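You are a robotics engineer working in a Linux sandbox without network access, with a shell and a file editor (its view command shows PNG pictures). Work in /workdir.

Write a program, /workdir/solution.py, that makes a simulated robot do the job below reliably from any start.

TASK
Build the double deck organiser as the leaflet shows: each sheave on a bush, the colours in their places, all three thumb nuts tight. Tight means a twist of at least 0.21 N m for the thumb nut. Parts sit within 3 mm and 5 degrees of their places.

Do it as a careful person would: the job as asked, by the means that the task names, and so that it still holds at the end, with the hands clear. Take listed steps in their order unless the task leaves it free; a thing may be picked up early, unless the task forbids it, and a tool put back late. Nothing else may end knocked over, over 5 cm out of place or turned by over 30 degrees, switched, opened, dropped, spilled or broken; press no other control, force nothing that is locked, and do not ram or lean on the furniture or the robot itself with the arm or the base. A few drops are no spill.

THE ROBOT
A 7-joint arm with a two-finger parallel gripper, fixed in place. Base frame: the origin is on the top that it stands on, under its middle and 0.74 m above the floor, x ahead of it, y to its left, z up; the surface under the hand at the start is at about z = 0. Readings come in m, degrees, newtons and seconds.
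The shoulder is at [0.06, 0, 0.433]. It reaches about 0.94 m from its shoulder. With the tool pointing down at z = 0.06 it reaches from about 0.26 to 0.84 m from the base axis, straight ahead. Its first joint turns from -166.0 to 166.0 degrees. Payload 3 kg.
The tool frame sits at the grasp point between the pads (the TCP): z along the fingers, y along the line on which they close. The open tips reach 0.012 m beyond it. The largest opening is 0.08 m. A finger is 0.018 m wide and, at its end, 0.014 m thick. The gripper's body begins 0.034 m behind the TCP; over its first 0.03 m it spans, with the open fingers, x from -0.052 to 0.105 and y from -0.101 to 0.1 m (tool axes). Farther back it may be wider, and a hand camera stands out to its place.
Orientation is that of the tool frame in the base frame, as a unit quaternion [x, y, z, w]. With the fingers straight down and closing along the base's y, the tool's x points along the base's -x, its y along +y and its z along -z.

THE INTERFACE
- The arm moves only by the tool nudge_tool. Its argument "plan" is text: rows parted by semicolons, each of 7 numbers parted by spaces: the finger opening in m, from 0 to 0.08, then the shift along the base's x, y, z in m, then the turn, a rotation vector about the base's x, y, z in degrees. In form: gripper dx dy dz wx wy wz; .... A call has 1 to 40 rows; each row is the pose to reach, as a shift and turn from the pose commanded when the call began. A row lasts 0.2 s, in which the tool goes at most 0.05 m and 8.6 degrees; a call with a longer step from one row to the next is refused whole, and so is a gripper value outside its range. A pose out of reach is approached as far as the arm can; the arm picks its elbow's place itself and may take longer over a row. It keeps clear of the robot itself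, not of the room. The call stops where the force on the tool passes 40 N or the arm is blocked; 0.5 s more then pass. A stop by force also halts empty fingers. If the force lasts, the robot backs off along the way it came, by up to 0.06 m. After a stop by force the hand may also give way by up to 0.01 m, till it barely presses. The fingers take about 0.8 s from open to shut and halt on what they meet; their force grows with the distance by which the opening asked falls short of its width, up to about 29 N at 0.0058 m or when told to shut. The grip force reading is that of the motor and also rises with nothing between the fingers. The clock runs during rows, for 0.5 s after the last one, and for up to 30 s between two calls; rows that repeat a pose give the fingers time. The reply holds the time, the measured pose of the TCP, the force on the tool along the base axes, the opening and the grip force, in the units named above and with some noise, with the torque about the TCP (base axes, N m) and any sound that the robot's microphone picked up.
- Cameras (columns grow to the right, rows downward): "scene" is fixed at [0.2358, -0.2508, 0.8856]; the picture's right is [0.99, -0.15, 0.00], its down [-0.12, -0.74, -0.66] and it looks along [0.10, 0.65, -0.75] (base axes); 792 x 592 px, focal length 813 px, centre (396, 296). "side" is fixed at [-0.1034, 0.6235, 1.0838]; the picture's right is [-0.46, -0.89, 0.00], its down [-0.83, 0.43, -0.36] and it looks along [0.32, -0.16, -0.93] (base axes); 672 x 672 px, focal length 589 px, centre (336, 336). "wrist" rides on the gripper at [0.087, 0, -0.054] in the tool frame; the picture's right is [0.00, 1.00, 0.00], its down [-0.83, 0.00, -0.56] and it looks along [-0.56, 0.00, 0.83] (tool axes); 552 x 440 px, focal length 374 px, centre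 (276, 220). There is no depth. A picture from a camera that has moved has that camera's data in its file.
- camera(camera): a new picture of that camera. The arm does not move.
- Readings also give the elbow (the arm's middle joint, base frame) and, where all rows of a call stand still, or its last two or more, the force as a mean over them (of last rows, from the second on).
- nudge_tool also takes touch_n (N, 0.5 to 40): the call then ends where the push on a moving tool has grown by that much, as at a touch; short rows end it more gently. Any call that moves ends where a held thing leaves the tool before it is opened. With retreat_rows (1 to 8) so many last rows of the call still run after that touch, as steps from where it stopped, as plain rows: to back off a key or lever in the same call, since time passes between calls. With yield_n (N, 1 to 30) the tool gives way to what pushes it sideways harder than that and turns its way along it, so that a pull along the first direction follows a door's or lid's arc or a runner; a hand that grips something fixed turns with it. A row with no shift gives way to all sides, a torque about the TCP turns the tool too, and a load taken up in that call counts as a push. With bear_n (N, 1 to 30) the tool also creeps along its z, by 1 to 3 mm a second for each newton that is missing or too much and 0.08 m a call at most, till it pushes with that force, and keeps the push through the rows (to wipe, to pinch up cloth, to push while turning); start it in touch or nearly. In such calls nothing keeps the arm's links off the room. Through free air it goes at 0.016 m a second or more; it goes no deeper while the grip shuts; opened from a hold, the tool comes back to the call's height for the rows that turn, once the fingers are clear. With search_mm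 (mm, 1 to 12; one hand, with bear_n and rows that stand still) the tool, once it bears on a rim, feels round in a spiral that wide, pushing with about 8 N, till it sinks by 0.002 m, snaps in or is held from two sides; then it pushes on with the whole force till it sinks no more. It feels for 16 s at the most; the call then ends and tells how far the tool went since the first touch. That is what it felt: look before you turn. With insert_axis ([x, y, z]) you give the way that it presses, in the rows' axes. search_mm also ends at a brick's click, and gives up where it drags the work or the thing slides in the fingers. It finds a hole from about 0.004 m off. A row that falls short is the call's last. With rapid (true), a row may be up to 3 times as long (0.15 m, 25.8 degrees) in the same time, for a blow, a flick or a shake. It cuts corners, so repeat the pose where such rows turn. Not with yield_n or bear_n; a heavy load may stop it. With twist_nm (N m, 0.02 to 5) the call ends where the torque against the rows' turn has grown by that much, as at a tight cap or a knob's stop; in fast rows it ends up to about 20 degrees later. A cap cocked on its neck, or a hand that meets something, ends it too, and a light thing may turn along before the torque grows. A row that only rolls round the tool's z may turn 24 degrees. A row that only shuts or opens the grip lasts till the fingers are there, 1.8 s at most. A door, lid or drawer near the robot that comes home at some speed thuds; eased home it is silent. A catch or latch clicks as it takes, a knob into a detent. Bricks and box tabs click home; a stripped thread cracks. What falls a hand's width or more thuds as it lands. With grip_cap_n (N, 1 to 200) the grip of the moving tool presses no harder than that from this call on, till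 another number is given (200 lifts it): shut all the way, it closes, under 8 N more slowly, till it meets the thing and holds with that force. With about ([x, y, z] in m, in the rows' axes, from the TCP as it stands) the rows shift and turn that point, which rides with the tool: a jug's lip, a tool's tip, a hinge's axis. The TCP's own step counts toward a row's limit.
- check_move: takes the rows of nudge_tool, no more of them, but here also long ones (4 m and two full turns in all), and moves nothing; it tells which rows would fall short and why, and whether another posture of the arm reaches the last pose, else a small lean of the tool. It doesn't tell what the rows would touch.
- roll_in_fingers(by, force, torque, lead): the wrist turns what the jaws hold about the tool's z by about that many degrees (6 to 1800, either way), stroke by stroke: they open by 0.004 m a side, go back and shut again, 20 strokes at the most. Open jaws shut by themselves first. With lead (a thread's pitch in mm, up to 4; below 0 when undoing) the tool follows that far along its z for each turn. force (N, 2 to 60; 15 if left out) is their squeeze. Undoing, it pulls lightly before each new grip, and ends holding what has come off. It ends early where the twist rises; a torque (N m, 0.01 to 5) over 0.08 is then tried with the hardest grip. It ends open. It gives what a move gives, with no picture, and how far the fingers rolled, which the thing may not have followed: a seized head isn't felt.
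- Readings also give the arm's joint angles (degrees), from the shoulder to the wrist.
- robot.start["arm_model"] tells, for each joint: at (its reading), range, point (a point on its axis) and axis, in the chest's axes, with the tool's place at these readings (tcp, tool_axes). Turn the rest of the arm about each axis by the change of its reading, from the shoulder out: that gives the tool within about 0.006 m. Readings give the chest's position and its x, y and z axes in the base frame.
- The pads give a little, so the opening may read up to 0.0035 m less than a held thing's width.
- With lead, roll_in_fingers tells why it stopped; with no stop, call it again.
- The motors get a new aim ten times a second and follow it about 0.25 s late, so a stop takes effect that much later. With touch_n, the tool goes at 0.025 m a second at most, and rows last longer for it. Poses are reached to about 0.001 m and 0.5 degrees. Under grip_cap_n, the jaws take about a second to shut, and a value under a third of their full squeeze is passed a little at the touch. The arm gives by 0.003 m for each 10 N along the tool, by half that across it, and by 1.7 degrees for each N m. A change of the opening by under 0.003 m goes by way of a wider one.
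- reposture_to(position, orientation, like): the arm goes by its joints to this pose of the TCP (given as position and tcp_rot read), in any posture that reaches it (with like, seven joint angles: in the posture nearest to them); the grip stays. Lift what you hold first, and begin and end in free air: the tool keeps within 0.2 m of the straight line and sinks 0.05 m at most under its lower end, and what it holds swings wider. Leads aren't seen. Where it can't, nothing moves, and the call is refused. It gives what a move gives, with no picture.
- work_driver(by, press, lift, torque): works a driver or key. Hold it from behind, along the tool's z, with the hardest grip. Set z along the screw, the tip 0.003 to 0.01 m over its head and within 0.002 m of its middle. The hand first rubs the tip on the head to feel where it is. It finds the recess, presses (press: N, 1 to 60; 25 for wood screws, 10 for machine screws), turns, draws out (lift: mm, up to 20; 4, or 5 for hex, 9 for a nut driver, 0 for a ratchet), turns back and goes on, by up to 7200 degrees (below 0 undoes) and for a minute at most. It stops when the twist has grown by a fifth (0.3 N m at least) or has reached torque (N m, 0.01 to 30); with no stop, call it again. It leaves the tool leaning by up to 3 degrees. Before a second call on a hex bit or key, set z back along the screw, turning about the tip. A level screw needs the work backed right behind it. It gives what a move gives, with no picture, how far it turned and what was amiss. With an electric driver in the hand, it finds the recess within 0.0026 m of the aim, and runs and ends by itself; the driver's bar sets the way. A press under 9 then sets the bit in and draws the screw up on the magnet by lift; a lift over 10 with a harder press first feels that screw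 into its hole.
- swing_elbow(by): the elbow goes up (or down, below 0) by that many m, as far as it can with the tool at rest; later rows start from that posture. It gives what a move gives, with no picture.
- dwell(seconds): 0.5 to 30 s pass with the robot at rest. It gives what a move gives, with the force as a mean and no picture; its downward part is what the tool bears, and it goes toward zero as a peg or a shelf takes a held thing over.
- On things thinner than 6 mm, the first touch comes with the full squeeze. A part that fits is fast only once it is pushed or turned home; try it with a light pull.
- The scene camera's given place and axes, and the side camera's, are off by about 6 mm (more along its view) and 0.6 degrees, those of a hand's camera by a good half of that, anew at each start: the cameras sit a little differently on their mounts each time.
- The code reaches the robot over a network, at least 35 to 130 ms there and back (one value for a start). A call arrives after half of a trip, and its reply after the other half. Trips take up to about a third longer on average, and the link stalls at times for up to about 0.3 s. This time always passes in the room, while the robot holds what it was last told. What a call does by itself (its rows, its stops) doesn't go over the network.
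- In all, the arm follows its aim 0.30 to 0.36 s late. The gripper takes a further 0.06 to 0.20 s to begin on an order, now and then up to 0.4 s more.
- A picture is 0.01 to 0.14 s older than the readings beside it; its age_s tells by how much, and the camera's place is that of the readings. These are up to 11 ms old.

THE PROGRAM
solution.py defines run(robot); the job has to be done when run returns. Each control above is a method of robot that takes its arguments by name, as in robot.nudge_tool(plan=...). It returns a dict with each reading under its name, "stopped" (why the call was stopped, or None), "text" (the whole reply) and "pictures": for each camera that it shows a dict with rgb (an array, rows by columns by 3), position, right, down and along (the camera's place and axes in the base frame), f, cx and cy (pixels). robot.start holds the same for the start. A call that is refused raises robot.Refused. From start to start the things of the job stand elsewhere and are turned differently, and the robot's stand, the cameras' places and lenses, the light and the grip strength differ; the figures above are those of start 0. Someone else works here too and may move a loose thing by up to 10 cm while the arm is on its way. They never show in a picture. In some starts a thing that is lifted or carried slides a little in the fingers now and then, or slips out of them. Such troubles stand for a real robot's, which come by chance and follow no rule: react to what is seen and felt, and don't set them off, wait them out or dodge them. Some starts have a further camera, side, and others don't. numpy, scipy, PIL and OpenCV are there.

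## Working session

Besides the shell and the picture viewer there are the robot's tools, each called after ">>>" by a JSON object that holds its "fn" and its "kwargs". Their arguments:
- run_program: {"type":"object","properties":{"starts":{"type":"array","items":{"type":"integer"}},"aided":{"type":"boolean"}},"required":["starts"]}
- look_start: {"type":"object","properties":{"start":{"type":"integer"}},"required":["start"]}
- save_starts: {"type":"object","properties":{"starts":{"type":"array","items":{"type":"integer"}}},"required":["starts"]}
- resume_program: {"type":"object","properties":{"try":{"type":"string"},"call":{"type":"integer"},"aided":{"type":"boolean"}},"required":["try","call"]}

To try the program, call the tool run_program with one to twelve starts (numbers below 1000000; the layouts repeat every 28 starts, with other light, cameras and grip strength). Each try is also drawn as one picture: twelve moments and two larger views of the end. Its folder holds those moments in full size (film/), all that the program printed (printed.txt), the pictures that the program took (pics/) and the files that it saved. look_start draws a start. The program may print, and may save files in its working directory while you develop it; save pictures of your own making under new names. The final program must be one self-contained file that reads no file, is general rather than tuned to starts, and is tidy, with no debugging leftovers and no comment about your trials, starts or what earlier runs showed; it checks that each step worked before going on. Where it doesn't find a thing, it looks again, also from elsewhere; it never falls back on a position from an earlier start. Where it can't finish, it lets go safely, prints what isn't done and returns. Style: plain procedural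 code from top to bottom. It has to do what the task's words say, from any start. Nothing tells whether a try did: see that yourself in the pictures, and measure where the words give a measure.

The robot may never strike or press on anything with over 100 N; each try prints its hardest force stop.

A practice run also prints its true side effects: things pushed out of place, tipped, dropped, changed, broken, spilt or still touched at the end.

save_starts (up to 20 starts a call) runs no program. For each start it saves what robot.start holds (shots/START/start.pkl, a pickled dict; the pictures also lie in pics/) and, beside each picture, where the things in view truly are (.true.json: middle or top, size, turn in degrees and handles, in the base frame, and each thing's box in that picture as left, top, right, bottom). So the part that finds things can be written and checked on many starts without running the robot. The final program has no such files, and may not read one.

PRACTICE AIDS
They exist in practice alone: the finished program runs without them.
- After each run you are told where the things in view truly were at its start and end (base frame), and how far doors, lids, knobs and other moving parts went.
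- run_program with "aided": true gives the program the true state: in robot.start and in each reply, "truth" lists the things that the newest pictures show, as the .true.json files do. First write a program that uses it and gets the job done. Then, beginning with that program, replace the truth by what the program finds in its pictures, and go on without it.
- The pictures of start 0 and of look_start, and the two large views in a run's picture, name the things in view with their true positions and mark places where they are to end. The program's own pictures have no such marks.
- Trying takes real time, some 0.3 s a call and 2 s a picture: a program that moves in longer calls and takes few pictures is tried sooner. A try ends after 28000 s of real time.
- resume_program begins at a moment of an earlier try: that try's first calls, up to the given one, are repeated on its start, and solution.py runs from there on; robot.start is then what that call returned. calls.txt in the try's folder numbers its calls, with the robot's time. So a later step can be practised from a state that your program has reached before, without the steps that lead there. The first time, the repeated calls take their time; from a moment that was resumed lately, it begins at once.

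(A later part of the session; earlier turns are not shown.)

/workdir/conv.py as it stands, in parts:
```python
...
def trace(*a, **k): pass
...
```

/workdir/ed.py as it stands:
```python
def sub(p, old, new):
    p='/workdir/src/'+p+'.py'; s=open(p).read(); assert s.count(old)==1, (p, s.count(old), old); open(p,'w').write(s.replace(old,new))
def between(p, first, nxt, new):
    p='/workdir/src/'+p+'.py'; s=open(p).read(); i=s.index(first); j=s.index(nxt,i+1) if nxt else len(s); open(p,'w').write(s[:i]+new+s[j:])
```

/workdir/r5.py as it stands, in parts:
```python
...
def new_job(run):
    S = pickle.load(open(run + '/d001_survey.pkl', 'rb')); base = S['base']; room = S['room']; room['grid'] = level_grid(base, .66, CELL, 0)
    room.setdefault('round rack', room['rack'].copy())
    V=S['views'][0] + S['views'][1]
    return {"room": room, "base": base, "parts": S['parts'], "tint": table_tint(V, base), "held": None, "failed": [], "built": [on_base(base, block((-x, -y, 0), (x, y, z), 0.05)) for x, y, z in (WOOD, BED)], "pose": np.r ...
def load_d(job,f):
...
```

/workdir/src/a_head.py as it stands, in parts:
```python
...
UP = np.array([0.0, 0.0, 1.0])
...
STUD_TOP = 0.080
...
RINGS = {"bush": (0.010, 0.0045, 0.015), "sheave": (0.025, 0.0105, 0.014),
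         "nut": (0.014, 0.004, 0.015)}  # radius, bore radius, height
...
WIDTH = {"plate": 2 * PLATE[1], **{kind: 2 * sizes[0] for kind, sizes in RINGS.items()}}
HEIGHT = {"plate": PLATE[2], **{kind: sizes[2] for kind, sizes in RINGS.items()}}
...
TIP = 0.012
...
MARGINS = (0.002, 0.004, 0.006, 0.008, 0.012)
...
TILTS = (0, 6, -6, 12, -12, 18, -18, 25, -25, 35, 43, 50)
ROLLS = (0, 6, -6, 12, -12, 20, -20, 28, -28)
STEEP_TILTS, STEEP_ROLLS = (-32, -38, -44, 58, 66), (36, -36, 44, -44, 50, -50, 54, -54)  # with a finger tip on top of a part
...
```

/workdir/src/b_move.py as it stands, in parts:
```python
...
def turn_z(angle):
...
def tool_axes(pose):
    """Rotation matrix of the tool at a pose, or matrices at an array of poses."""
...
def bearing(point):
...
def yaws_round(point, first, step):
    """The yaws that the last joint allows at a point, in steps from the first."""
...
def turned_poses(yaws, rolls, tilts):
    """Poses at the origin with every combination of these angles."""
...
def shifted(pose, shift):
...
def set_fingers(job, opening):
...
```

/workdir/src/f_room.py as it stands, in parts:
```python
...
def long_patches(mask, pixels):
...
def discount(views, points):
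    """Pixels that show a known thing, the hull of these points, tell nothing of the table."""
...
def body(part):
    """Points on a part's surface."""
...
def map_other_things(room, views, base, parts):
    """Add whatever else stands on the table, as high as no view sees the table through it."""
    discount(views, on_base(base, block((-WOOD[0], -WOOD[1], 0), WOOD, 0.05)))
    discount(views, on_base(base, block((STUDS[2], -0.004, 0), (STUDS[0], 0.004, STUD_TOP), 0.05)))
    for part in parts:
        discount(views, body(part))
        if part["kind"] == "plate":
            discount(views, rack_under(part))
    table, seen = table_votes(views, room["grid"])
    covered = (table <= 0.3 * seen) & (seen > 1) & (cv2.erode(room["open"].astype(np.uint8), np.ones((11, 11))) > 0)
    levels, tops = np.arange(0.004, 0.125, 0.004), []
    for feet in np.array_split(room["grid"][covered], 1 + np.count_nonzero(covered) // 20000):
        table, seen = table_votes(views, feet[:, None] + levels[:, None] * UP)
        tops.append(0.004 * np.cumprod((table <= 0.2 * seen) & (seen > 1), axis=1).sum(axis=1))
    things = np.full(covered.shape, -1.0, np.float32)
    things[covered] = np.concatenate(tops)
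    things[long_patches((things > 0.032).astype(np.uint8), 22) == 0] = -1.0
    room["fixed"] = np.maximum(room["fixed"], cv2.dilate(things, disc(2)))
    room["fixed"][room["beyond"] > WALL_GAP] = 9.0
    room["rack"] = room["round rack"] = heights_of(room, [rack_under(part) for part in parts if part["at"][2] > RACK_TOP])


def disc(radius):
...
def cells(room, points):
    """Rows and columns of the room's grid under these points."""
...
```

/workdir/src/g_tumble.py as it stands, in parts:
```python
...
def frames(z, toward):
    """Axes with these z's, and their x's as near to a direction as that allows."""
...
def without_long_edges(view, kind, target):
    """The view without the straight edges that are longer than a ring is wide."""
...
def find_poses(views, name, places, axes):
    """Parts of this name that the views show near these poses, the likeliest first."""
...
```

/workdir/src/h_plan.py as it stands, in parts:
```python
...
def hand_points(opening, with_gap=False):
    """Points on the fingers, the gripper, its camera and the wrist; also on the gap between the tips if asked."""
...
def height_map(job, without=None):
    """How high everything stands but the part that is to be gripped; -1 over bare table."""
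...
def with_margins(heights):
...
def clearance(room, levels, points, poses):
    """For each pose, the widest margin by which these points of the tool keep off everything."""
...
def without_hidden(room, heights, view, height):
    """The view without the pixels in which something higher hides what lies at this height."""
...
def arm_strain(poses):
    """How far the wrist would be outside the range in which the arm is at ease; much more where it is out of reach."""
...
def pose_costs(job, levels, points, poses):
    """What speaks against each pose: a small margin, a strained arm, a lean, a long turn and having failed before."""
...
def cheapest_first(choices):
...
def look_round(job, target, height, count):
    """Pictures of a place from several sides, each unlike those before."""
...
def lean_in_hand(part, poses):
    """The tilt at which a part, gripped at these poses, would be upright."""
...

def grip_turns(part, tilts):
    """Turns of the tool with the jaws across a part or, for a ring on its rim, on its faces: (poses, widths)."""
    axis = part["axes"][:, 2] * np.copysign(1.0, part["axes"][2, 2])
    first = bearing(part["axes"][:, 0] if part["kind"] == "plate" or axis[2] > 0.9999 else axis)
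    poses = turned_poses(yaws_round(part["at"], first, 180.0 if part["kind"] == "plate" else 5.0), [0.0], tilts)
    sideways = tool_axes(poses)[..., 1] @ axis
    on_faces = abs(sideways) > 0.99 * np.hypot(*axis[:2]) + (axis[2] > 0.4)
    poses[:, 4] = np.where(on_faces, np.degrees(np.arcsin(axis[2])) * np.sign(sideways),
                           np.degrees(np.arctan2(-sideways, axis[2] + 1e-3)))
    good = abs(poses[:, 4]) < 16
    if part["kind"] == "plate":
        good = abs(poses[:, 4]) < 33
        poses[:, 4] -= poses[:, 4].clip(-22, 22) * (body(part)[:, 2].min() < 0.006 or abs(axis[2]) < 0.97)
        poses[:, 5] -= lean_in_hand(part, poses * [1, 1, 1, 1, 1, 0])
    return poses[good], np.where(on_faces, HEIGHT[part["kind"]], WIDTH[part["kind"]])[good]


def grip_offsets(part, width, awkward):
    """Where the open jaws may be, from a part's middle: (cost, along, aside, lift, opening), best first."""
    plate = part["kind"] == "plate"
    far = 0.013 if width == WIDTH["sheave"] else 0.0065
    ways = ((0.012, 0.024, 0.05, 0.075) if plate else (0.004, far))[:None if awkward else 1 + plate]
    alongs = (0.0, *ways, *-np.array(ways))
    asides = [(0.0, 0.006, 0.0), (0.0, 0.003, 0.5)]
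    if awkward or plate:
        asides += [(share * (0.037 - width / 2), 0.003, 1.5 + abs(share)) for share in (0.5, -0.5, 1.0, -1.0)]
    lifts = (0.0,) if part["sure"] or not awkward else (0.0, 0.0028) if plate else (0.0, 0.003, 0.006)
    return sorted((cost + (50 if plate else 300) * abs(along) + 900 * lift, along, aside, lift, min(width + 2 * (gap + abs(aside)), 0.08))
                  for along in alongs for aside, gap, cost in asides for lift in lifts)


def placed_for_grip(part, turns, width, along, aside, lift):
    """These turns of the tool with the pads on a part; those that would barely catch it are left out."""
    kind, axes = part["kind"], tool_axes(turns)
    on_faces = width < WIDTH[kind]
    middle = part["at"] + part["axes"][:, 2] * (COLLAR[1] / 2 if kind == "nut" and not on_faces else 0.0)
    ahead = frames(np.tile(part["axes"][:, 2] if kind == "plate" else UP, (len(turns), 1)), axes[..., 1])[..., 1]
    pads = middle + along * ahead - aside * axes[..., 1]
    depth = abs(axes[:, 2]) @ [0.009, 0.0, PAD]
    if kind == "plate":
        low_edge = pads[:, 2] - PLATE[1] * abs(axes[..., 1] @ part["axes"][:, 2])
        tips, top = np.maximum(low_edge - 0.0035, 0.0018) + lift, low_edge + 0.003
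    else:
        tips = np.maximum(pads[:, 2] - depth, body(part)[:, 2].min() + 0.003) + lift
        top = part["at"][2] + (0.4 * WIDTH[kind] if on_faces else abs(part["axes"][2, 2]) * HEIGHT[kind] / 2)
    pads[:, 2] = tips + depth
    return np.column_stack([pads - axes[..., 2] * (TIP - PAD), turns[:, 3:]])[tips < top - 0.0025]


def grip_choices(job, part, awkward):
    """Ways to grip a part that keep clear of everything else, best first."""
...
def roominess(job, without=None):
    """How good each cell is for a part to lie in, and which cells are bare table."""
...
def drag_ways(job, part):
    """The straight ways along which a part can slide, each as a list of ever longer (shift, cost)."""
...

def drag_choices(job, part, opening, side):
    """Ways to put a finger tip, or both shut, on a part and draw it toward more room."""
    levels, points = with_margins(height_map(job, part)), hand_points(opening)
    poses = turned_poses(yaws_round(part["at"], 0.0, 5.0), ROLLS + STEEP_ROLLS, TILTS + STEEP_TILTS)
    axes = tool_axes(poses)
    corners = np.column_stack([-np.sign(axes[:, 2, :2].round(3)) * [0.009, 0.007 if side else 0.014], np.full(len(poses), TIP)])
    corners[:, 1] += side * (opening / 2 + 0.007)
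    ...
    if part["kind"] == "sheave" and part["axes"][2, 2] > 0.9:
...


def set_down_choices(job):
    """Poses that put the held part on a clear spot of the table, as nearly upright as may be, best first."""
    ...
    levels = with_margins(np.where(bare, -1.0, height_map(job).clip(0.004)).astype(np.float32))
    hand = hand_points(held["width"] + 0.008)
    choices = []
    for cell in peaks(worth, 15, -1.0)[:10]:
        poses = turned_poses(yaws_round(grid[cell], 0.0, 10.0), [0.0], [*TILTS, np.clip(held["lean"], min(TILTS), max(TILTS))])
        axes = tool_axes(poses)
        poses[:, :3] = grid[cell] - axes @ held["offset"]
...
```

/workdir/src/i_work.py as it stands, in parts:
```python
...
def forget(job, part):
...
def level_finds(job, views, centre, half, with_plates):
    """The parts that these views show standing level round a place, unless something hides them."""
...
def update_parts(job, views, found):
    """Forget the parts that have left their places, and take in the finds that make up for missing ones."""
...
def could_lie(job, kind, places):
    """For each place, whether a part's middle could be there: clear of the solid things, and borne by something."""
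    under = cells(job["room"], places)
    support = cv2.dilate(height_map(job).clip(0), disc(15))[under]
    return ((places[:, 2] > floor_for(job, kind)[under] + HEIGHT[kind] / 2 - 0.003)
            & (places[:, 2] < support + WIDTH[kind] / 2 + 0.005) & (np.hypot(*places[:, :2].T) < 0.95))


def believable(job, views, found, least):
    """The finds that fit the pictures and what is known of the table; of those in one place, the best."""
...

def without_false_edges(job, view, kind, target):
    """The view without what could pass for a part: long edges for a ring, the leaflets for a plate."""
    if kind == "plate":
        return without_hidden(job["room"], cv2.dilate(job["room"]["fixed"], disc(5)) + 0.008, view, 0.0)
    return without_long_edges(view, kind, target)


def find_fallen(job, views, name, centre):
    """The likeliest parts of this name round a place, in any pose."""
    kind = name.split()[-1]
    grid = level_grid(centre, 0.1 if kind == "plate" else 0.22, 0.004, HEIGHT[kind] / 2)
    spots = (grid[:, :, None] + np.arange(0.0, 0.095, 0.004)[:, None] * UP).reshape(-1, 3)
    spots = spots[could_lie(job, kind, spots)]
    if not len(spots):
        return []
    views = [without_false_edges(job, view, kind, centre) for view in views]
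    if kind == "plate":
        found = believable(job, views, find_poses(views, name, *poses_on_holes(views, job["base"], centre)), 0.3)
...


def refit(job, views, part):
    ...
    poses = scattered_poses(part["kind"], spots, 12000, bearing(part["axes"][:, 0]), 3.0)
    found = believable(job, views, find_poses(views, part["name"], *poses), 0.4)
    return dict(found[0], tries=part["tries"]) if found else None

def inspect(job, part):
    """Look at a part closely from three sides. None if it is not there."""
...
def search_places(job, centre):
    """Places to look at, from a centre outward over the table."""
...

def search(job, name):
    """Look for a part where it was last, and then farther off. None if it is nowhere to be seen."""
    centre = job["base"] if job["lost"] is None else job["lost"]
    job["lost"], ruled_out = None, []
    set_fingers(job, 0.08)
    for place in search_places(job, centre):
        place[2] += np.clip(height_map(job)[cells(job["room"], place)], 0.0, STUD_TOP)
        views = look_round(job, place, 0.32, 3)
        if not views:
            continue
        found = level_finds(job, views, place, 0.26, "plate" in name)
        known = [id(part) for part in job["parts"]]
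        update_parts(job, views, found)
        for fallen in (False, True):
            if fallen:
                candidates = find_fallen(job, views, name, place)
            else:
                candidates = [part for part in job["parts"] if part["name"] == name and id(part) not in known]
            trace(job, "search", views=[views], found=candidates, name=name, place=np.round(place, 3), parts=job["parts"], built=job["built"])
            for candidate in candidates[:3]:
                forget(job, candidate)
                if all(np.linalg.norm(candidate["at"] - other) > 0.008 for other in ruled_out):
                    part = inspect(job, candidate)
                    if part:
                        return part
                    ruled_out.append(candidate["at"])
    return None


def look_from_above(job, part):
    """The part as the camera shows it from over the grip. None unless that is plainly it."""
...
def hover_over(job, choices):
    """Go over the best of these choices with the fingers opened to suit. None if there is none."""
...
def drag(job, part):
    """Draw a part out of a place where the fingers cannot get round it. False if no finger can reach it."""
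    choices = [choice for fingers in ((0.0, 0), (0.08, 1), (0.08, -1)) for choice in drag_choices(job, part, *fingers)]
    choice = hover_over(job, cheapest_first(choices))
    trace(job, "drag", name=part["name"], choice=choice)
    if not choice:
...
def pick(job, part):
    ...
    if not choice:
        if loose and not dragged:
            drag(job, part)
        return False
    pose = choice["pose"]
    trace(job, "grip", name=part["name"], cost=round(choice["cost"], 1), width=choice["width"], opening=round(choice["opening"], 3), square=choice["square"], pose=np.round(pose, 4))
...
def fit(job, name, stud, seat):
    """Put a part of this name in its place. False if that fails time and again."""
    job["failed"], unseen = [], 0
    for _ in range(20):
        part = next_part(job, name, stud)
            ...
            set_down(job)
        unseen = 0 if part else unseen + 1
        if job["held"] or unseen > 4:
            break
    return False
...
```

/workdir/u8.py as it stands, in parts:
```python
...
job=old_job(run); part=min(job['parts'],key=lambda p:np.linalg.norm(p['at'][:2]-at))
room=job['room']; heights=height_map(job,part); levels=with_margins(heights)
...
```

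```bash
cd /workdir && python3 - <<'E'
from ed import *
between('h_plan','def drag_choices','def set_down_choices','''def drags_from(job, levels, spot, ways, opening, side):
    """Ways to put the tip of one finger, or of both shut, on a spot and to draw it along."""
    points = hand_points(opening)
    poses = turned_poses(yaws_round(spot, 0.0, 5.0), ROLLS + STEEP_ROLLS, TILTS + STEEP_TILTS)
    axes = tool_axes(poses)
    corners = np.column_stack([-np.sign(axes[:, 2, :2].round(3)) * [0.009, 0.007 if side else 0.014], np.full(len(poses), TIP)])
    corners[:, 1] += side * (opening / 2 + 0.007)
    poses[:, :3] = spot - np.einsum("ijk,ik->ij", axes, corners)
    poses = poses[(arm_strain(poses) < 0.3) & (poses[:, 2] + (axes[:, 2] @ points.T).min(axis=1) > 0.004)]
    costs = pose_costs(job, levels, points, poses)
    best = np.argsort(costs)[:min(150, np.count_nonzero(costs < 25))]
    poses, costs, choices = poses[best], costs[best] + abs(side), []
    for way in ways:
        margins = MARGINS[-1]
        for shift, cost in way:
            margins = np.minimum(margins, clearance(job["room"], levels, points, shifted(poses, shift)))
            choices += [{"cost": costs[n] + 0.008 / margins[n] + cost, "pose": poses[n], "opening": opening, "way": shift}
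                        for n in np.flatnonzero(margins)]
    return choices


def drag_choices(job, part):
    """Ways to draw a part toward more room with a finger on its top, best first."""
    kind, upright = part["kind"], abs(part["axes"][2, 2])
    spots = [part["at"] + min(HEIGHT[kind] / max(upright, 0.01), WIDTH[kind]) / 2 * UP]
    if kind != "plate" and upright > 0.9:
        rim = spots[0] + np.mean(RINGS[kind][:2]) * np.array([turn_z(angle)[:, 0] for angle in job["base"][2] + np.arange(0, 360, 45)])
        spots = spots * (kind != "sheave") + list(rim[np.argsort(-roominess(job, part)[0][cells(job["room"], rim)])])
    levels, ways = with_margins(height_map(job, part)), drag_ways(job, part)
    choices = []
    for spot in spots:
        choices += [choice for fingers in ((0.0, 0), (0.08, 1), (0.08, -1)) for choice in drags_from(job, levels, spot, ways, *fingers)]
        if any(choice["cost"] < 6 for choice in choices):
            break
    return cheapest_first(choices)


''')
sub('i_work','''    choices = [choice for fingers in ((0.0, 0), (0.08, 1), (0.08, -1)) for choice in drag_choices(job, part, *fingers)]
    choice = hover_over(job, cheapest_first(choices))
''','''    choice = hover_over(job, drag_choices(job, part))
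''')
E
cat > r22.py <<'E'
from r8 import *
def sh(c): return {k:np.round(v,3) for k,v in c.items() if k not in('square','hidden')}
run='runs/028_start26'
job0=new_job(run); d,job,V=load_d(job0,f'{run}/d110_inspect.pkl'); part=d['seen']; job['parts']=job['parts']+[part]
t0=time.time()
C=drag_choices(job, part); print(len(C),time.time()-t0)
for c in C[:8]: print(sh(c))
for dy in (0.024,0.036,0.048,0.06,0.08):
    p=dict(part,at=part['at']+[0,dy,0]); job['parts']=d['parts']+[p]
    G=grip_choices(job,p,True); print(dy,len(G),G and sh(G[0]))
E
python3 r22.py | sed 's/np.float..//g; s/array//g'
```

```text
17 7.551023244857788
{'cost': (5.107), 'pose': ([  0.7  ,  -0.481,   0.029,  -0.   ,   0.   , -12.   ]), 'opening': (0.08), 'way': ([-0.   ,  0.048,  0.   ])}
{'cost': (7.584), 'pose': ([  0.7  ,  -0.481,   0.029,  -0.   ,   0.   , -12.   ]), 'opening': (0.08), 'way': ([-0.   ,  0.036,  0.   ])}
{'cost': (9.443), 'pose': ([  0.69 ,  -0.552,   0.065, -20.   , -50.   , -18.   ]), 'opening': (0.08), 'way': ([-0.   ,  0.048,  0.   ])}
{'cost': (9.664), 'pose': ([  0.7  ,  -0.481,   0.029,  -0.   ,   0.   , -12.   ]), 'opening': (0.08), 'way': ([-0.   ,  0.024,  0.   ])}
{'cost': (9.926), 'pose': ([  0.7  ,  -0.481,   0.029,  -0.   ,   0.   , -12.   ]), 'opening': (0.08), 'way': ([-0.018,  0.044,  0.   ])}
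{'cost': (11.674), 'pose': ([  0.7  ,  -0.481,   0.029,  -0.   ,   0.   , -12.   ]), 'opening': (0.08), 'way': ([-0.   ,  0.012,  0.   ])}
{'cost': (11.777), 'pose': ([  0.7  ,  -0.481,   0.029,  -0.   ,   0.   , -12.   ]), 'opening': (0.08), 'way': ([-0.014,  0.033,  0.   ])}
{'cost': (11.92), 'pose': ([  0.69 ,  -0.552,   0.065, -20.   , -50.   , -18.   ]), 'opening': (0.08), 'way': ([-0.   ,  0.036,  0.   ])}
0.024 0 []
0.036 22 {'cost': (12.914), 'pose': ([ 0.688, -0.472,  0.016,  2.052, -0.   , -6.   ]), 'opening': (0.08), 'width': (0.02)}
0.048 104 {'cost': (9.395), 'pose': ([ 0.692, -0.46 ,  0.016,  2.052, -0.   , -6.   ]), 'opening': (0.08), 'width': (0.02)}
0.06 166 {'cost': (8.048), 'pose': ([ 0.686, -0.449,  0.015, 17.052, -0.   ,  0.   ]), 'opening': (0.08), 'width': (0.02)}
0.08 254 {'cost': (6.578), 'pose': ([  0.692,  -0.428,   0.017,   2.052,  -0.   , -12.   ]), 'opening': (0.08), 'width': (0.02)}
```

```bash
cd /workdir && python3 - <<'E'
from ed import *
# foreign things
sub('f_room','''    room["fixed"] = np.maximum(room["fixed"], cv2.dilate(things, disc(2)))
''','''    room["fixed"] = np.maximum(room["fixed"], cv2.dilate(things, disc(2)))
    room["foreign"] = cv2.dilate(long_patches(covered.astype(np.uint8), 22), disc(2)) > 0
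''')
sub('i_work','''    support = cv2.dilate(height_map(job).clip(0), disc(15))[under]
''','''    support = cv2.dilate(height_map(job).clip(0) * (job["room"]["fixed"] < 0), disc(15))[under]
''')
sub('i_work','''    spots = spots[could_lie(job, kind, spots)]
    if not len(spots):
        return []
    views = [without_false_edges(job, view, kind, centre) for view in views]
''','''    spots = spots[could_lie(job, kind, spots) & ~job["room"]["foreign"][cells(job["room"], spots)]]
    if not len(spots):
        return []
    views = [without_false_edges(job, view, kind, centre) for view in views]
''')
between('i_work','def without_false_edges','def find_fallen','''def without_false_edges(job, view, kind, target):
    """The view without what could pass for a part: the leaflets for a plate; long edges and its own kind for a ring."""
    if kind == "plate":
        return without_hidden(job["room"], cv2.dilate(job["room"]["fixed"], disc(5)) + 0.008, view, 0.0)
    view = dict(without_long_edges(view, kind, target), telling=np.uint8(view["free"]))
    for part in job["parts"]:
        if part["kind"] == kind:
            discount([view], body(part))
    return dict(view, free=view["telling"] > 0)


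''')
sub('i_work','''believable(job, views, find_poses(views, part["name"], *poses), 0.4)''','''believable(job, views, find_poses(views, part["name"], *poses), 0.4 - 0.04 * job["searches"])''')
between('i_work','def search(job, name)','def look_from_above','''def search(job, name):
    """Look for a part where it was last, and then farther off. None if it is nowhere to be seen."""
    centre = job["base"] if job["lost"] is None else job["lost"]
    job["lost"], ruled_out = None, []
    set_fingers(job, 0.08)
    for place in search_places(job, centre):
        place[2] += np.clip(height_map(job)[cells(job["room"], place)], 0.0, STUD_TOP)
        views = look_round(job, place, 0.32, 3)
        if not views:
            continue
        known = [id(part) for part in job["parts"]]
        update_parts(job, views, level_finds(job, views, place, 0.26, "plate" in name))
        for fallen in (False, True):
            if fallen:
                candidates = find_fallen(job, views, name, place)
            else:
                candidates = [part for part in job["parts"] if part["name"] == name and id(part) not in known]
            trace(job, "search", views=[views], found=candidates, name=name, place=np.round(place, 3), parts=job["parts"], built=job["built"])
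            for candidate in candidates[:3]:
                forget(job, candidate)
                if all(np.linalg.norm(candidate["at"] - other) > 0.008 for other in ruled_out + job["out of reach"]):
                    part = inspect(job, candidate)
                    if part:
                        return part
                    ruled_out.append(candidate["at"])
    job["searches"] += 1
    return None


''')
sub('i_work','''        if loose and not dragged:
            drag(job, part)
        return False
''','''        if loose and not dragged and not drag(job, part) and part["tries"] > 2:
            forget(job, part)
            job["out of reach"].append(part["at"])
        return False
''')
sub('i_work','''    job["failed"], unseen = [], 0
''','''    job.update({"failed": [], "out of reach": [], "searches": 0})
''')
sub('i_work','''        unseen = 0 if part else unseen + 1
        if job["held"] or unseen > 4:
''','''        if job["held"] or job["searches"] == 3:
''')
# plate on edge
between('h_plan','def grip_turns','def grip_offsets','''def grip_turns(part, tilts):
    """Turns of the tool with the jaws across a part or, where it stands on edge, on its faces: (poses, widths)."""
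    axis = part["axes"][:, 2] * np.copysign(1.0, part["axes"][2, 2])
    first = bearing(part["axes"][:, 0] if part["kind"] == "plate" or axis[2] > 0.9999 else axis)
    poses = turned_poses(yaws_round(part["at"], first, 180.0 if part["kind"] == "plate" else 5.0), [0.0], tilts)
    sideways = tool_axes(poses)[..., 1] @ axis
    on_faces = abs(sideways) > 0.99 * np.hypot(*axis[:2]) + (axis[2] > 0.4)
    poses[:, 4] = np.where(on_faces, np.degrees(np.arcsin(axis[2])) * np.sign(sideways),
                           np.degrees(np.arctan2(-sideways, axis[2] + 1e-3)))
    good = abs(poses[:, 4]) < (33 if part["kind"] == "plate" else 16)
    if part["kind"] == "plate" and not on_faces.any():
        poses[:, 4] -= poses[:, 4].clip(-22, 22) * (body(part)[:, 2].min() < 0.006 or abs(axis[2]) < 0.97)
        poses[:, 5] -= lean_in_hand(part, poses * [1, 1, 1, 1, 1, 0])
    return poses[good], np.where(on_faces, HEIGHT[part["kind"]], WIDTH[part["kind"]])[good]


''')
sub('h_plan','''    ahead = frames(np.tile(part["axes"][:, 2] if kind == "plate" else UP, (len(turns), 1)), axes[..., 1])[..., 1]
''','''    ahead = part["axes"][:, 0] if kind == "plate" else frames(np.tile(UP, (len(turns), 1)), axes[..., 1])[..., 1]
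''')
sub('h_plan','''    if kind == "plate":
        low_edge''','''    if kind == "plate" and not on_faces:
        low_edge''')
sub('h_plan','''        poses = turned_poses(yaws_round(grid[cell], 0.0, 10.0), [0.0], [*TILTS, np.clip(held["lean"], min(TILTS), max(TILTS))])
''','''        poses = turned_poses(yaws_round(grid[cell], 0.0, 10.0), rolls, [*TILTS, np.clip(held["lean"], min(TILTS), max(TILTS))])
''')
sub('h_plan','''    hand = hand_points(held["width"] + 0.008)
    choices = []
''','''    hand = hand_points(held["width"] + 0.008)
    rolls = [20.0, -20.0] if held["width"] == HEIGHT["plate"] else [0.0]  # a plate on edge is to topple
    choices = []
''')
E
grep -n "def lean_in_hand" -A6 src/h_plan.py
sed -i 's/"failed": \[\], "built"/"failed": [], "searches": 0, "out of reach": [], "built"/' r5.py
cat > r22.py <<'E'
from r8 import *
def sh(c): return {k:np.round(v,3) for k,v in c.items() if k not in('square','hidden')}
run='runs/028_start22'
job0=new_job(run)
for n in (56,58,69,96):
    d,job,V=load_d(job0,f'{run}/d{n:03d}_inspect.pkl'); part=d['seen']; job['parts']=job['parts']+[part]
    G=grip_choices(job,part,True); print(n,len(G),G and sh(G[0]))
    if G:
        pose=G[0]['pose']; A=tool_axes(pose); off=(part['at']-pose[:3])@A*[1,0,1]
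        job['parts']=d['parts']; job['pose']=pose
        job['held']={"part": part, "offset": off, "axes": A.T @ part["axes"], "width": G[0]['width'], "square": False,"points": (body(part) - part["at"]) @ A + off, "lean": lean_in_hand(part, pose[None])[0]}
        C=set_down_choices(job); print('  ',job['held']['lean'],len(C),[sh(c) for c in C[:2]])
E
python3 r22.py | sed 's/np.float..//g; s/array//g'
```

```text
212:def lean_in_hand(part, poses):
213-    """The tilt at which a part, gripped at these poses, would be upright."""
214-    axis = part["axes"][:, 2] @ tool_axes(poses)
215-    lean = np.degrees(np.arctan2(axis[:, 0], -axis[:, 2]))
216-    return lean if part["kind"] == "nut" else wrap(2 * lean - 24) / 2 + 12
217-
218-
56 96 {'cost': (26.4), 'pose': ([ 0.32 ,  0.286,  0.025, 97.272, -0.85 ,  0.   ]), 'opening': (0.018), 'width': (0.006)}
   89.99998643619034 1676 [{'cost': (12.359), 'pose': ([  0.056,   0.329,   0.027,  60.   , -20.   ,   0.   ])}, {'cost': (12.544), 'pose': ([  0.095,   0.323,   0.04 , 100.   ,  20.   ,   6.   ])}]
58 285 {'cost': (23.738), 'pose': ([ 0.322,  0.276,  0.025, 97.412, -0.902,  0.   ]), 'opening': (0.012), 'width': (0.006)}
   89.99996366062203 1729 [{'cost': (12.26), 'pose': ([  0.081,   0.371,   0.027,  90.   , -20.   ,   0.   ])}, {'cost': (12.293), 'pose': ([  0.081,   0.371,   0.027,  80.   , -20.   ,   0.   ])}]
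69 294 {'cost': (23.681), 'pose': ([ 0.323,  0.275,  0.025, 96.771,  0.24 ,  0.   ]), 'opening': (0.012), 'width': (0.006)}
   89.99999866297014 1736 [{'cost': (12.257), 'pose': ([  0.081,   0.371,   0.027,  90.   , -20.   ,   0.   ])}, {'cost': (12.291), 'pose': ([  0.081,   0.371,   0.027,  80.   , -20.   ,   0.   ])}]
96 72 {'cost': (26.774), 'pose': ([ 0.328,  0.265,  0.025, 96.911, -0.352,  0.   ]), 'opening': (0.012), 'width': (0.006)}
   89.99999922675761 1587 [{'cost': (12.745), 'pose': ([  0.107,   0.442,   0.027, 250.   ,  20.   ,   0.   ])}, {'cost': (12.778), 'pose': ([  0.094,   0.445,   0.027, 260.   ,  20.   ,   0.   ])}]
```

```bash
cd /workdir && ls && wc -l src/*.py && cat mk.sh mkd.sh
```

```text
__pycache__
base0.npy
base1.npy
base13.npy
base19.npy
base3.npy
base7.npy
cal.pkl
calib0.py
conv.py
dev.py
ed.py
f1.py
f2.py
f3.py
lib0.py
lib1.py
mech1.py
mk.sh
mkd.sh
mont.py
pics
r1.py
r10.py
r11.py
r12.py
r13.py
r14.py
r15.py
r16.py
r17.py
r18.py
r19.py
r2.py
r20.py
r21.py
r22.py
r23.py
r3.py
r4.py
r5.py
r6.py
r7.py
r8.py
r9.py
runs
sd.sh
shots
sm.sh
solution.py
src
src_v1
start0
t.py
t2.py
t3.py
t4.py
t5.py
t6.py
t7.py
t8.py
t9.py
u1.py
u2.py
u3.py
u4.py
u5.py
u6.py
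u7.py
u8.py
v
    82 src/a_head.py
   118 src/b_move.py
    94 src/c_pic.py
   126 src/d_cal.py
   149 src/e_parts.py
   243 src/f_room.py
    51 src/g_survey.py
   208 src/g_tumble.py
   376 src/h_plan.py
   552 src/i_work.py
    51 src/z_collect.py
    55 src/z_dev.py
    27 src/z_drop.py
    29 src/z_nut.py
    42 src/z_probe.py
    33 src/z_reach.py
  2236 total
#!/bin/bash
cd /workdir; cat src/[a-y]_*.py src/z_dev.py > solution.py; python3 -m py_compile solution.py && python3 -m pyflakes solution.py 2>/dev/null; wc -l solution.py
#!/bin/bash
cd /workdir; ./mk.sh >/dev/null; sed "s/PLAN_HERE/$1/" src/z_drop.py >> solution.py; python3 -m py_compile solution.py && wc -l solution.py
```

```bash
cd /workdir && cat src/a_head.py src/b_move.py src/c_pic.py
```

```text
"""Build the double deck organiser: bushes, sheaves, two plates and three thumb nuts.

The wrist camera finds the base, the parts and what stands in the way. Each part is
looked at closely, gripped, felt onto its stud and checked before the next one. A part
that has fallen is searched for, set upright on a clear spot and taken from there.

Lengths are in metres and angles in degrees. A pose is (x, y, z, yaw, roll, tilt): the
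tool points down, turned by yaw; roll lifts one finger, and tilt leans the tool about the
line on which the fingers close. A part has its middle "at" and "axes", with z along its bore.
"""
import cv2
import numpy as np
from scipy import ndimage
from scipy.optimize import least_squares, linear_sum_assignment
from scipy.spatial.transform import Rotation

UP = np.array([0.0, 0.0, 1.0])
TOOL_DOWN = np.diag([-1.0, 1.0, -1.0])

# The base, in its own frame: x along the studs toward the orange label.
WOOD = (0.119, 0.039, 0.016)  # half length, half width, top
BED = (0.0946, 0.0246, 0.022)
BED_EDGE = (0.0178, 0.0203)  # heights of its outline on a side that faces the camera, and on one that does not
LABEL_X = 0.108
STUDS = (0.062, 0.0, -0.062)
STUD_TOP = 0.080

CAMERA_IN_TOOL = np.array([0.0866, 0.0, -0.0532])
CAMERA_AXES = np.array([[0.0, -0.8262, -0.5634], [1.0, 0.0, 0.0], [0.0, -0.5634, 0.8262]])
YAW_RANGE = (-100.0, 190.0)  # what the last joint allows, counted from the tool's bearing
HIGH, NEAR = 0.40, 0.36  # height and radius at which the arm may swing before it knows the room

WIDE_LOOKS = ((-0.42, 0.14, 0.45, -30, 5), (-0.33, 0.17, 0.45, -5, 3), (-0.28, 0.06, 0.46, -10, 20), (-0.12, -0.19, 0.46, 0, 25),
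              (0.10, -0.20, 0.46, 0, 25), (0.10, 0.03, 0.46, 0, 25), (-0.12, 0.03, 0.46, 0, 25),
              (0.0, 0.17, 0.44, 10, 0), (0.14, -0.16, 0.45, 90, 12), (-0.04, -0.16, 0.46, 175, 15),
              (0.14, 0.0, 0.45, 80, 12))
CLOSE_LOOKS = ((0.0, 0.0, 0.30, 90, 15), (-0.02, 0.0, 0.22, 90, 10), (0.0, 0.0, 0.22, 45, 5),
               (0.0, 0.0, 0.24, 0, 25), (0.0, 0.0, 0.22, -40, 5), (0.0, 0.0, 0.19, -85, 0), (0.0, 0.0, 0.19, 95, 0))

RINGS = {"bush": (0.010, 0.0045, 0.015), "sheave": (0.025, 0.0105, 0.014),
         "nut": (0.014, 0.004, 0.015)}  # radius, bore radius, height
PLATE = (0.095, 0.020, 0.006)  # half length, half width, thickness
PLATE_HOLE = 0.005
COLLAR = (0.009, 0.005)  # under the nut's head: radius, height
WIDTH = {"plate": 2 * PLATE[1], **{kind: 2 * sizes[0] for kind, sizes in RINGS.items()}}
HEIGHT = {"plate": PLATE[2], **{kind: sizes[2] for kind, sizes in RINGS.items()}}
CHAMFERS = {"bush": 0.0012, "sheave": 0.0008, "nut": 0.0004, "plate": 0.0008}  # edges show so far below the top
RACK_TOP = 0.014
HUES = {"red": 0.0, "yellow": 45.0, "green": 135.0, "blue": 215.0}
CELL = 0.002
BOARD_TOP, BOARD_DEPTH = 0.29, 0.19  # a leaflet's easel; what stands behind it cannot be seen
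STAND = ((-0.20, -0.135, 0.06), (0.146, 0.212, 0.102))  # corners of the slab under the robot
COLUMN = 0.085  # radius of the robot under its shoulder
WALL_GAP = 0.011  # from the table's edge to the wall behind it
WORK_AREA = (0.43, 0.48)  # how far from the base its parts can lie

# The hand, in the tool's frame: corners of boxes, and how thick a finger is up from its tip.
HAND = (((-0.022, -0.104, -0.100), (0.022, 0.101, -0.035)), ((-0.032, -0.075, -0.100), (0.032, 0.075, -0.060)),
        ((-0.052, -0.016, -0.085), (-0.030, 0.016, -0.045)), ((0.030, -0.012, -0.100), (0.090, 0.012, -0.075)),
        ((-0.030, -0.085, -0.150), (0.030, -0.040, -0.105)))
CAMERA_BODY = ((-0.016, -0.011, -0.030), (0.016, 0.013, -0.002))
FINGER = ((0.012, 0.016), (0.0, 0.019), (-0.012, 0.023), (-0.024, 0.026))
TIP = 0.012
PAD = 0.006  # the point of the pads that is put on a part lies so far from the tips
SHOULDER = np.array([0.06, 0.0, 0.433])
EASY_REACH, FULL_REACH = (0.25, 0.68), (0.205, 0.716)  # from the shoulder to the wrist
MARGINS = (0.002, 0.004, 0.006, 0.008, 0.012)
HOVER = 0.085
TILTS = (0, 6, -6, 12, -12, 18, -18, 25, -25, 35, 43, 50)
ROLLS = (0, 6, -6, 12, -12, 20, -20, 28, -28)
STEEP_TILTS, STEEP_ROLLS = (-32, -38, -44, 58, 66), (36, -36, 44, -44, 50, -50, 54, -54)  # with a finger tip on top of a part
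DRAGS = (0.012, 0.024, 0.036, 0.048)

# From the leaflet: each layer's parts from the orange label on, and the height at which they sit.
LAYERS = ((("bush",) * 3, 0.022), (("red sheave", "white sheave", "green sheave"), 0.022), (("middle plate",), 0.037),
          (("bush",) * 3, 0.043), (("yellow sheave", "blue sheave", "black sheave"), 0.043), (("cover plate",), 0.058),
          (("nut",) * 3, 0.064))
LOWEST_TCP = STUD_TOP - 0.0335  # keeps the palm off the stud
NUT_START = 0.072
PITCH = 1.25
SEATING_TWIST = 0.18
TWISTS = (0.36, 0.36, 0.33, 0.30, 0.27, 0.25)  # N m, the lower ones for fingers that slip on the nut


# ---------------------------------------------------------------- moving the arm

def turn_z(angle):
    return Rotation.from_euler("z", angle, degrees=True).as_matrix()


def tool_axes(pose):
    """Rotation matrix of the tool at a pose, or matrices at an array of poses."""
    return Rotation.from_euler("ZXY", np.asarray(pose)[..., 3:], degrees=True).as_matrix() @ TOOL_DOWN


def bearing(point):
    return np.degrees(np.arctan2(point[1], point[0]))


def wrap(angle):
    return (angle + 180.0) % 360.0 - 180.0


def yaw_within_range(yaw, point):
    """The same yaw, counted so that the last joint stays nearest to its middle."""
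    middle = bearing(point) + np.mean(YAW_RANGE)
    return middle + wrap(yaw - middle)


def yaws_round(point, first, step):
    """The yaws that the last joint allows at a point, in steps from the first."""
    yaws = yaw_within_range(first + np.arange(0.0, 360.0, step), point)
    return yaws[abs(yaws - bearing(point) - np.mean(YAW_RANGE)) < np.ptp(YAW_RANGE) / 2]


def turned_poses(yaws, rolls, tilts):
    """Poses at the origin with every combination of these angles."""
    angles = np.stack(np.meshgrid(yaws, rolls, tilts), axis=-1).reshape(-1, 3)
    return np.column_stack([np.zeros(angles.shape), angles])


def shifted(pose, shift):
    return pose + np.r_[shift, 0.0, 0.0, 0.0]


def measured_axes(job):
    return Rotation.from_quat(job["reading"]["tcp_rot"]).as_matrix()


def adopt_measured_pose(job):
    """After a stop the commanded pose is no longer the one asked for."""
    reading = job["reading"]
    axes = measured_axes(job)
    yaw, roll, tilt = Rotation.from_matrix(axes @ TOOL_DOWN).as_euler("ZXY", degrees=True)
    by_joint = bearing(reading["position"]) - reading["joint angles"][6]
    job["pose"] = np.r_[reading["position"], by_joint + wrap(yaw - by_joint), roll, tilt]
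    job["axes"] = axes
    job["settled"] = 1


def between(start, goal, shares):
    """Poses on the way from start to goal; long ways bend round the robot's stand."""
    shares = np.asarray(shares)[:, None]
    poses = start + shares * (goal - start)
    ends = np.array([[np.hypot(*p[:2]), np.radians(bearing(p))] for p in (start, goal)])
    if abs(ends[1, 1] - ends[0, 1]) > 0.35:
        radius, angle = (ends[0] + shares * (ends[1] - ends[0])).T
        poses[:, 0], poses[:, 1] = radius * np.cos(angle), radius * np.sin(angle)
    return poses


def plan_text(job, poses):
    turns = Rotation.from_matrix(tool_axes(poses) @ job["axes"].T).as_rotvec(degrees=True)
    rows = np.column_stack([np.full(len(poses), job["opening"]), poses[:, :3] - job["pose"][:3], turns])
    return ";".join(" ".join(f"{value:.5f}" for value in row) for row in rows)


def send(job, poses, **options):
    """Run one call of rows. True if it ran to its end."""
    reading = job["robot"].nudge_tool(plan=plan_text(job, poses), **options)
    job["reading"] = reading
    miss = np.array(reading["position"]) - poses[-1, :3]
    if reading["stopped"] or "out of reach" in reading["text"]:
        adopt_measured_pose(job)
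        return False
    moved = np.linalg.norm(poses[-1] - job["pose"]) > 1e-6
    job["pose"], job["axes"] = poses[-1].copy(), tool_axes(poses[-1])
    if moved and np.linalg.norm(reading["force"]) < 3.0 and np.linalg.norm(miss) < 0.008:
        job["settled"] = min(job["settled"] + 1, 6)
        job["pose"][:3] += miss / job["settled"]
    return True


def move(job, goal, step=0.04, **options):
    """Go to a pose, starting and ending softly. True if nothing stopped the arm."""
    start = job["pose"].copy()
    way = between(start, goal, np.linspace(0, 1, 9))
    length = np.linalg.norm(np.diff(way[:, :3], axis=0), axis=1).max() * 8
    turn = np.linalg.norm(goal[3:] - start[3:])
    count = int(max(2, np.ceil(1.5 * max(length / step, turn / 7.5))))
    shares = np.arange(1, count + 1) / count
    poses = between(start, goal, shares ** 2 * (3 - 2 * shares))
    calls = int(np.ceil(max(count / 38, turn / 110)))
    return all(send(job, rows, **options) for rows in np.array_split(poses, calls))


def set_fingers(job, opening):
    job["opening"] = opening
    send(job, job["pose"][None])
    return job["reading"]["opening"]


def objection(job, waypoints):
    """Why the arm cannot follow these poses from where it is; empty if it can."""
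    ends = [job["pose"], *waypoints]
    poses = []
    for start, goal in zip(ends, ends[1:]):
        count = 1 + int(max(np.linalg.norm(goal[:3] - start[:3]) / 0.15, abs(goal[3] - start[3]) / 50))
        poses.extend(between(start, goal, np.arange(1, count + 1) / count))
    return job["robot"].check_move(plan=plan_text(job, np.array(poses))).get("would fall short", "")


# ---------------------------------------------------------------- pictures

def picture_edges(rgb):
    """Edges of a picture as doubled directions, in two channels."""
    level = cv2.GaussianBlur(np.log(rgb.astype(np.float32) + 25.0), (0, 0), 1.0)
    dx, dy = (cv2.Sobel(level, -1, n, 1 - n, scale=1 / 8) for n in (1, 0))
    xx, yy, xy = ((a * b).sum(axis=2) for a, b in ((dx, dx), (dy, dy), (dx, dy)))
    return np.dstack([xx - yy, 2 * xy]) / (xx + yy + 0.003)[..., None]


def take_view(job):
    """A wrist picture with the tool's pose; the lower corners show only the fingers."""
    picture = job["robot"].camera(camera="wrist")["pictures"]["wrist"]
    axes = np.column_stack([picture["right"], picture["down"], picture["along"]])
    rgb = np.ascontiguousarray(picture["rgb"])
    height, width = rgb.shape[:2]
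    rows, columns = np.mgrid[:height, :width]
    gap = 0.27 * width * job["reading"]["opening"] / 0.08 - 0.05 * width
    fingers = (rows > 0.70 * height) & (abs(columns - picture["cx"]) > gap)
    view = {"rgb": rgb, "f": picture["f"], "centre": np.array([picture["cx"], picture["cy"]]),
            "tcp": np.array(job["reading"]["position"]), "free": ~fingers, "edges": picture_edges(rgb),
            "tool": Rotation.from_matrix(axes @ CAMERA_AXES.T).as_matrix()}
    return place_camera(view, job["mount"])


def place_camera(view, mount):
    """Set the camera's place and axes from the tool's pose and the mount's error."""
    view["eye"] = view["tcp"] + view["tool"] @ (CAMERA_IN_TOOL + mount[:3])
    view["axes"] = view["tool"] @ CAMERA_AXES @ cv2.Rodrigues(np.array(mount[3:6]))[0]
    return view


def project(view, points):
    local = (points - view["eye"]) @ view["axes"]
    return view["centre"] + view["f"] * local[..., :2] / np.maximum(local[..., 2:], 1e-4)


def rays(view, pixels):
    local = np.column_stack([(pixels - view["centre"]) / view["f"], np.ones(len(pixels))])
    return local @ view["axes"].T / np.linalg.norm(local, axis=1)[:, None]


def sample(image, pixels):
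    """Values of an image at a two-dimensional array of pixels; zero outside it."""
    pixels = np.clip(pixels, -9.0, 9999.0).astype(np.float32)
    return cv2.remap(image.astype(np.float32, copy=False), pixels, None, cv2.INTER_LINEAR)


def level_grid(centre, half, cell, height, yaw=0.0):
    """Points of a level grid, rows along its y and columns along its x."""
    counts = np.round(np.broadcast_to(half, 2) / cell)
    x, y = np.meshgrid(*(np.arange(-n, n + 1) * cell for n in counts))
    return np.dstack([x, y, np.zeros_like(x)]) @ turn_z(yaw).T + [centre[0], centre[1], height]


def from_above(view, grid):
    """The picture laid onto a grid, and where on the grid it shows anything."""
    pixels = project(view, grid)
    return sample(view["rgb"], pixels), sample(view["free"], pixels) > 0.99


def redness(rgb):
    return (rgb[..., 0] - rgb[..., 1]) / (rgb[..., 0] + rgb[..., 1] + 20.0)


def box_mean(image, half, cell):
    size = tuple(2 * int(round(h / cell)) + 1 for h in half)
    return cv2.blur(image, size, borderType=cv2.BORDER_CONSTANT), size[0] * size[1]


def band_mean(image, inner, outer, cell):
    (a, small), (b, large) = box_mean(image, inner, cell), box_mean(image, outer, cell)
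    return (b * large - a * small) / (large - small)


def spot_base(view, centre, half, yaws, cell):
    """Best match for a dark bed in a wooden frame: (score, x, y, yaw)."""
    best = (-1.0, 0.0, 0.0, 0.0)
    for yaw in yaws:
        grid = level_grid(centre, half, cell, 0.018, yaw)
        rgb, seen = from_above(view, grid)
        if not seen.any():
            continue
        grey = rgb.mean(axis=2)
        wood = np.clip((redness(rgb) - np.median(redness(rgb)[seen]).clip(0, 0.06) - 0.08) / 0.1, 0, 1) * seen
        dark = np.clip((0.75 - grey / np.percentile(grey[seen], 70)) / 0.25, 0, 1) * (1 - wood) * seen
        score = (band_mean(wood, (0.098, 0.027), (0.117, 0.037), cell)
                 * abs(box_mean(dark, (0.092, 0.021), cell)[0]) ** 0.5
                 * (1 - band_mean(np.maximum(wood, ~seen), (0.122, 0.043), (0.134, 0.055), cell)))
        row, column = np.unravel_index(score.argmax(), score.shape)
        best = max(best, (float(score[row, column]), *grid[row, column, :2], yaw))
    return best
```

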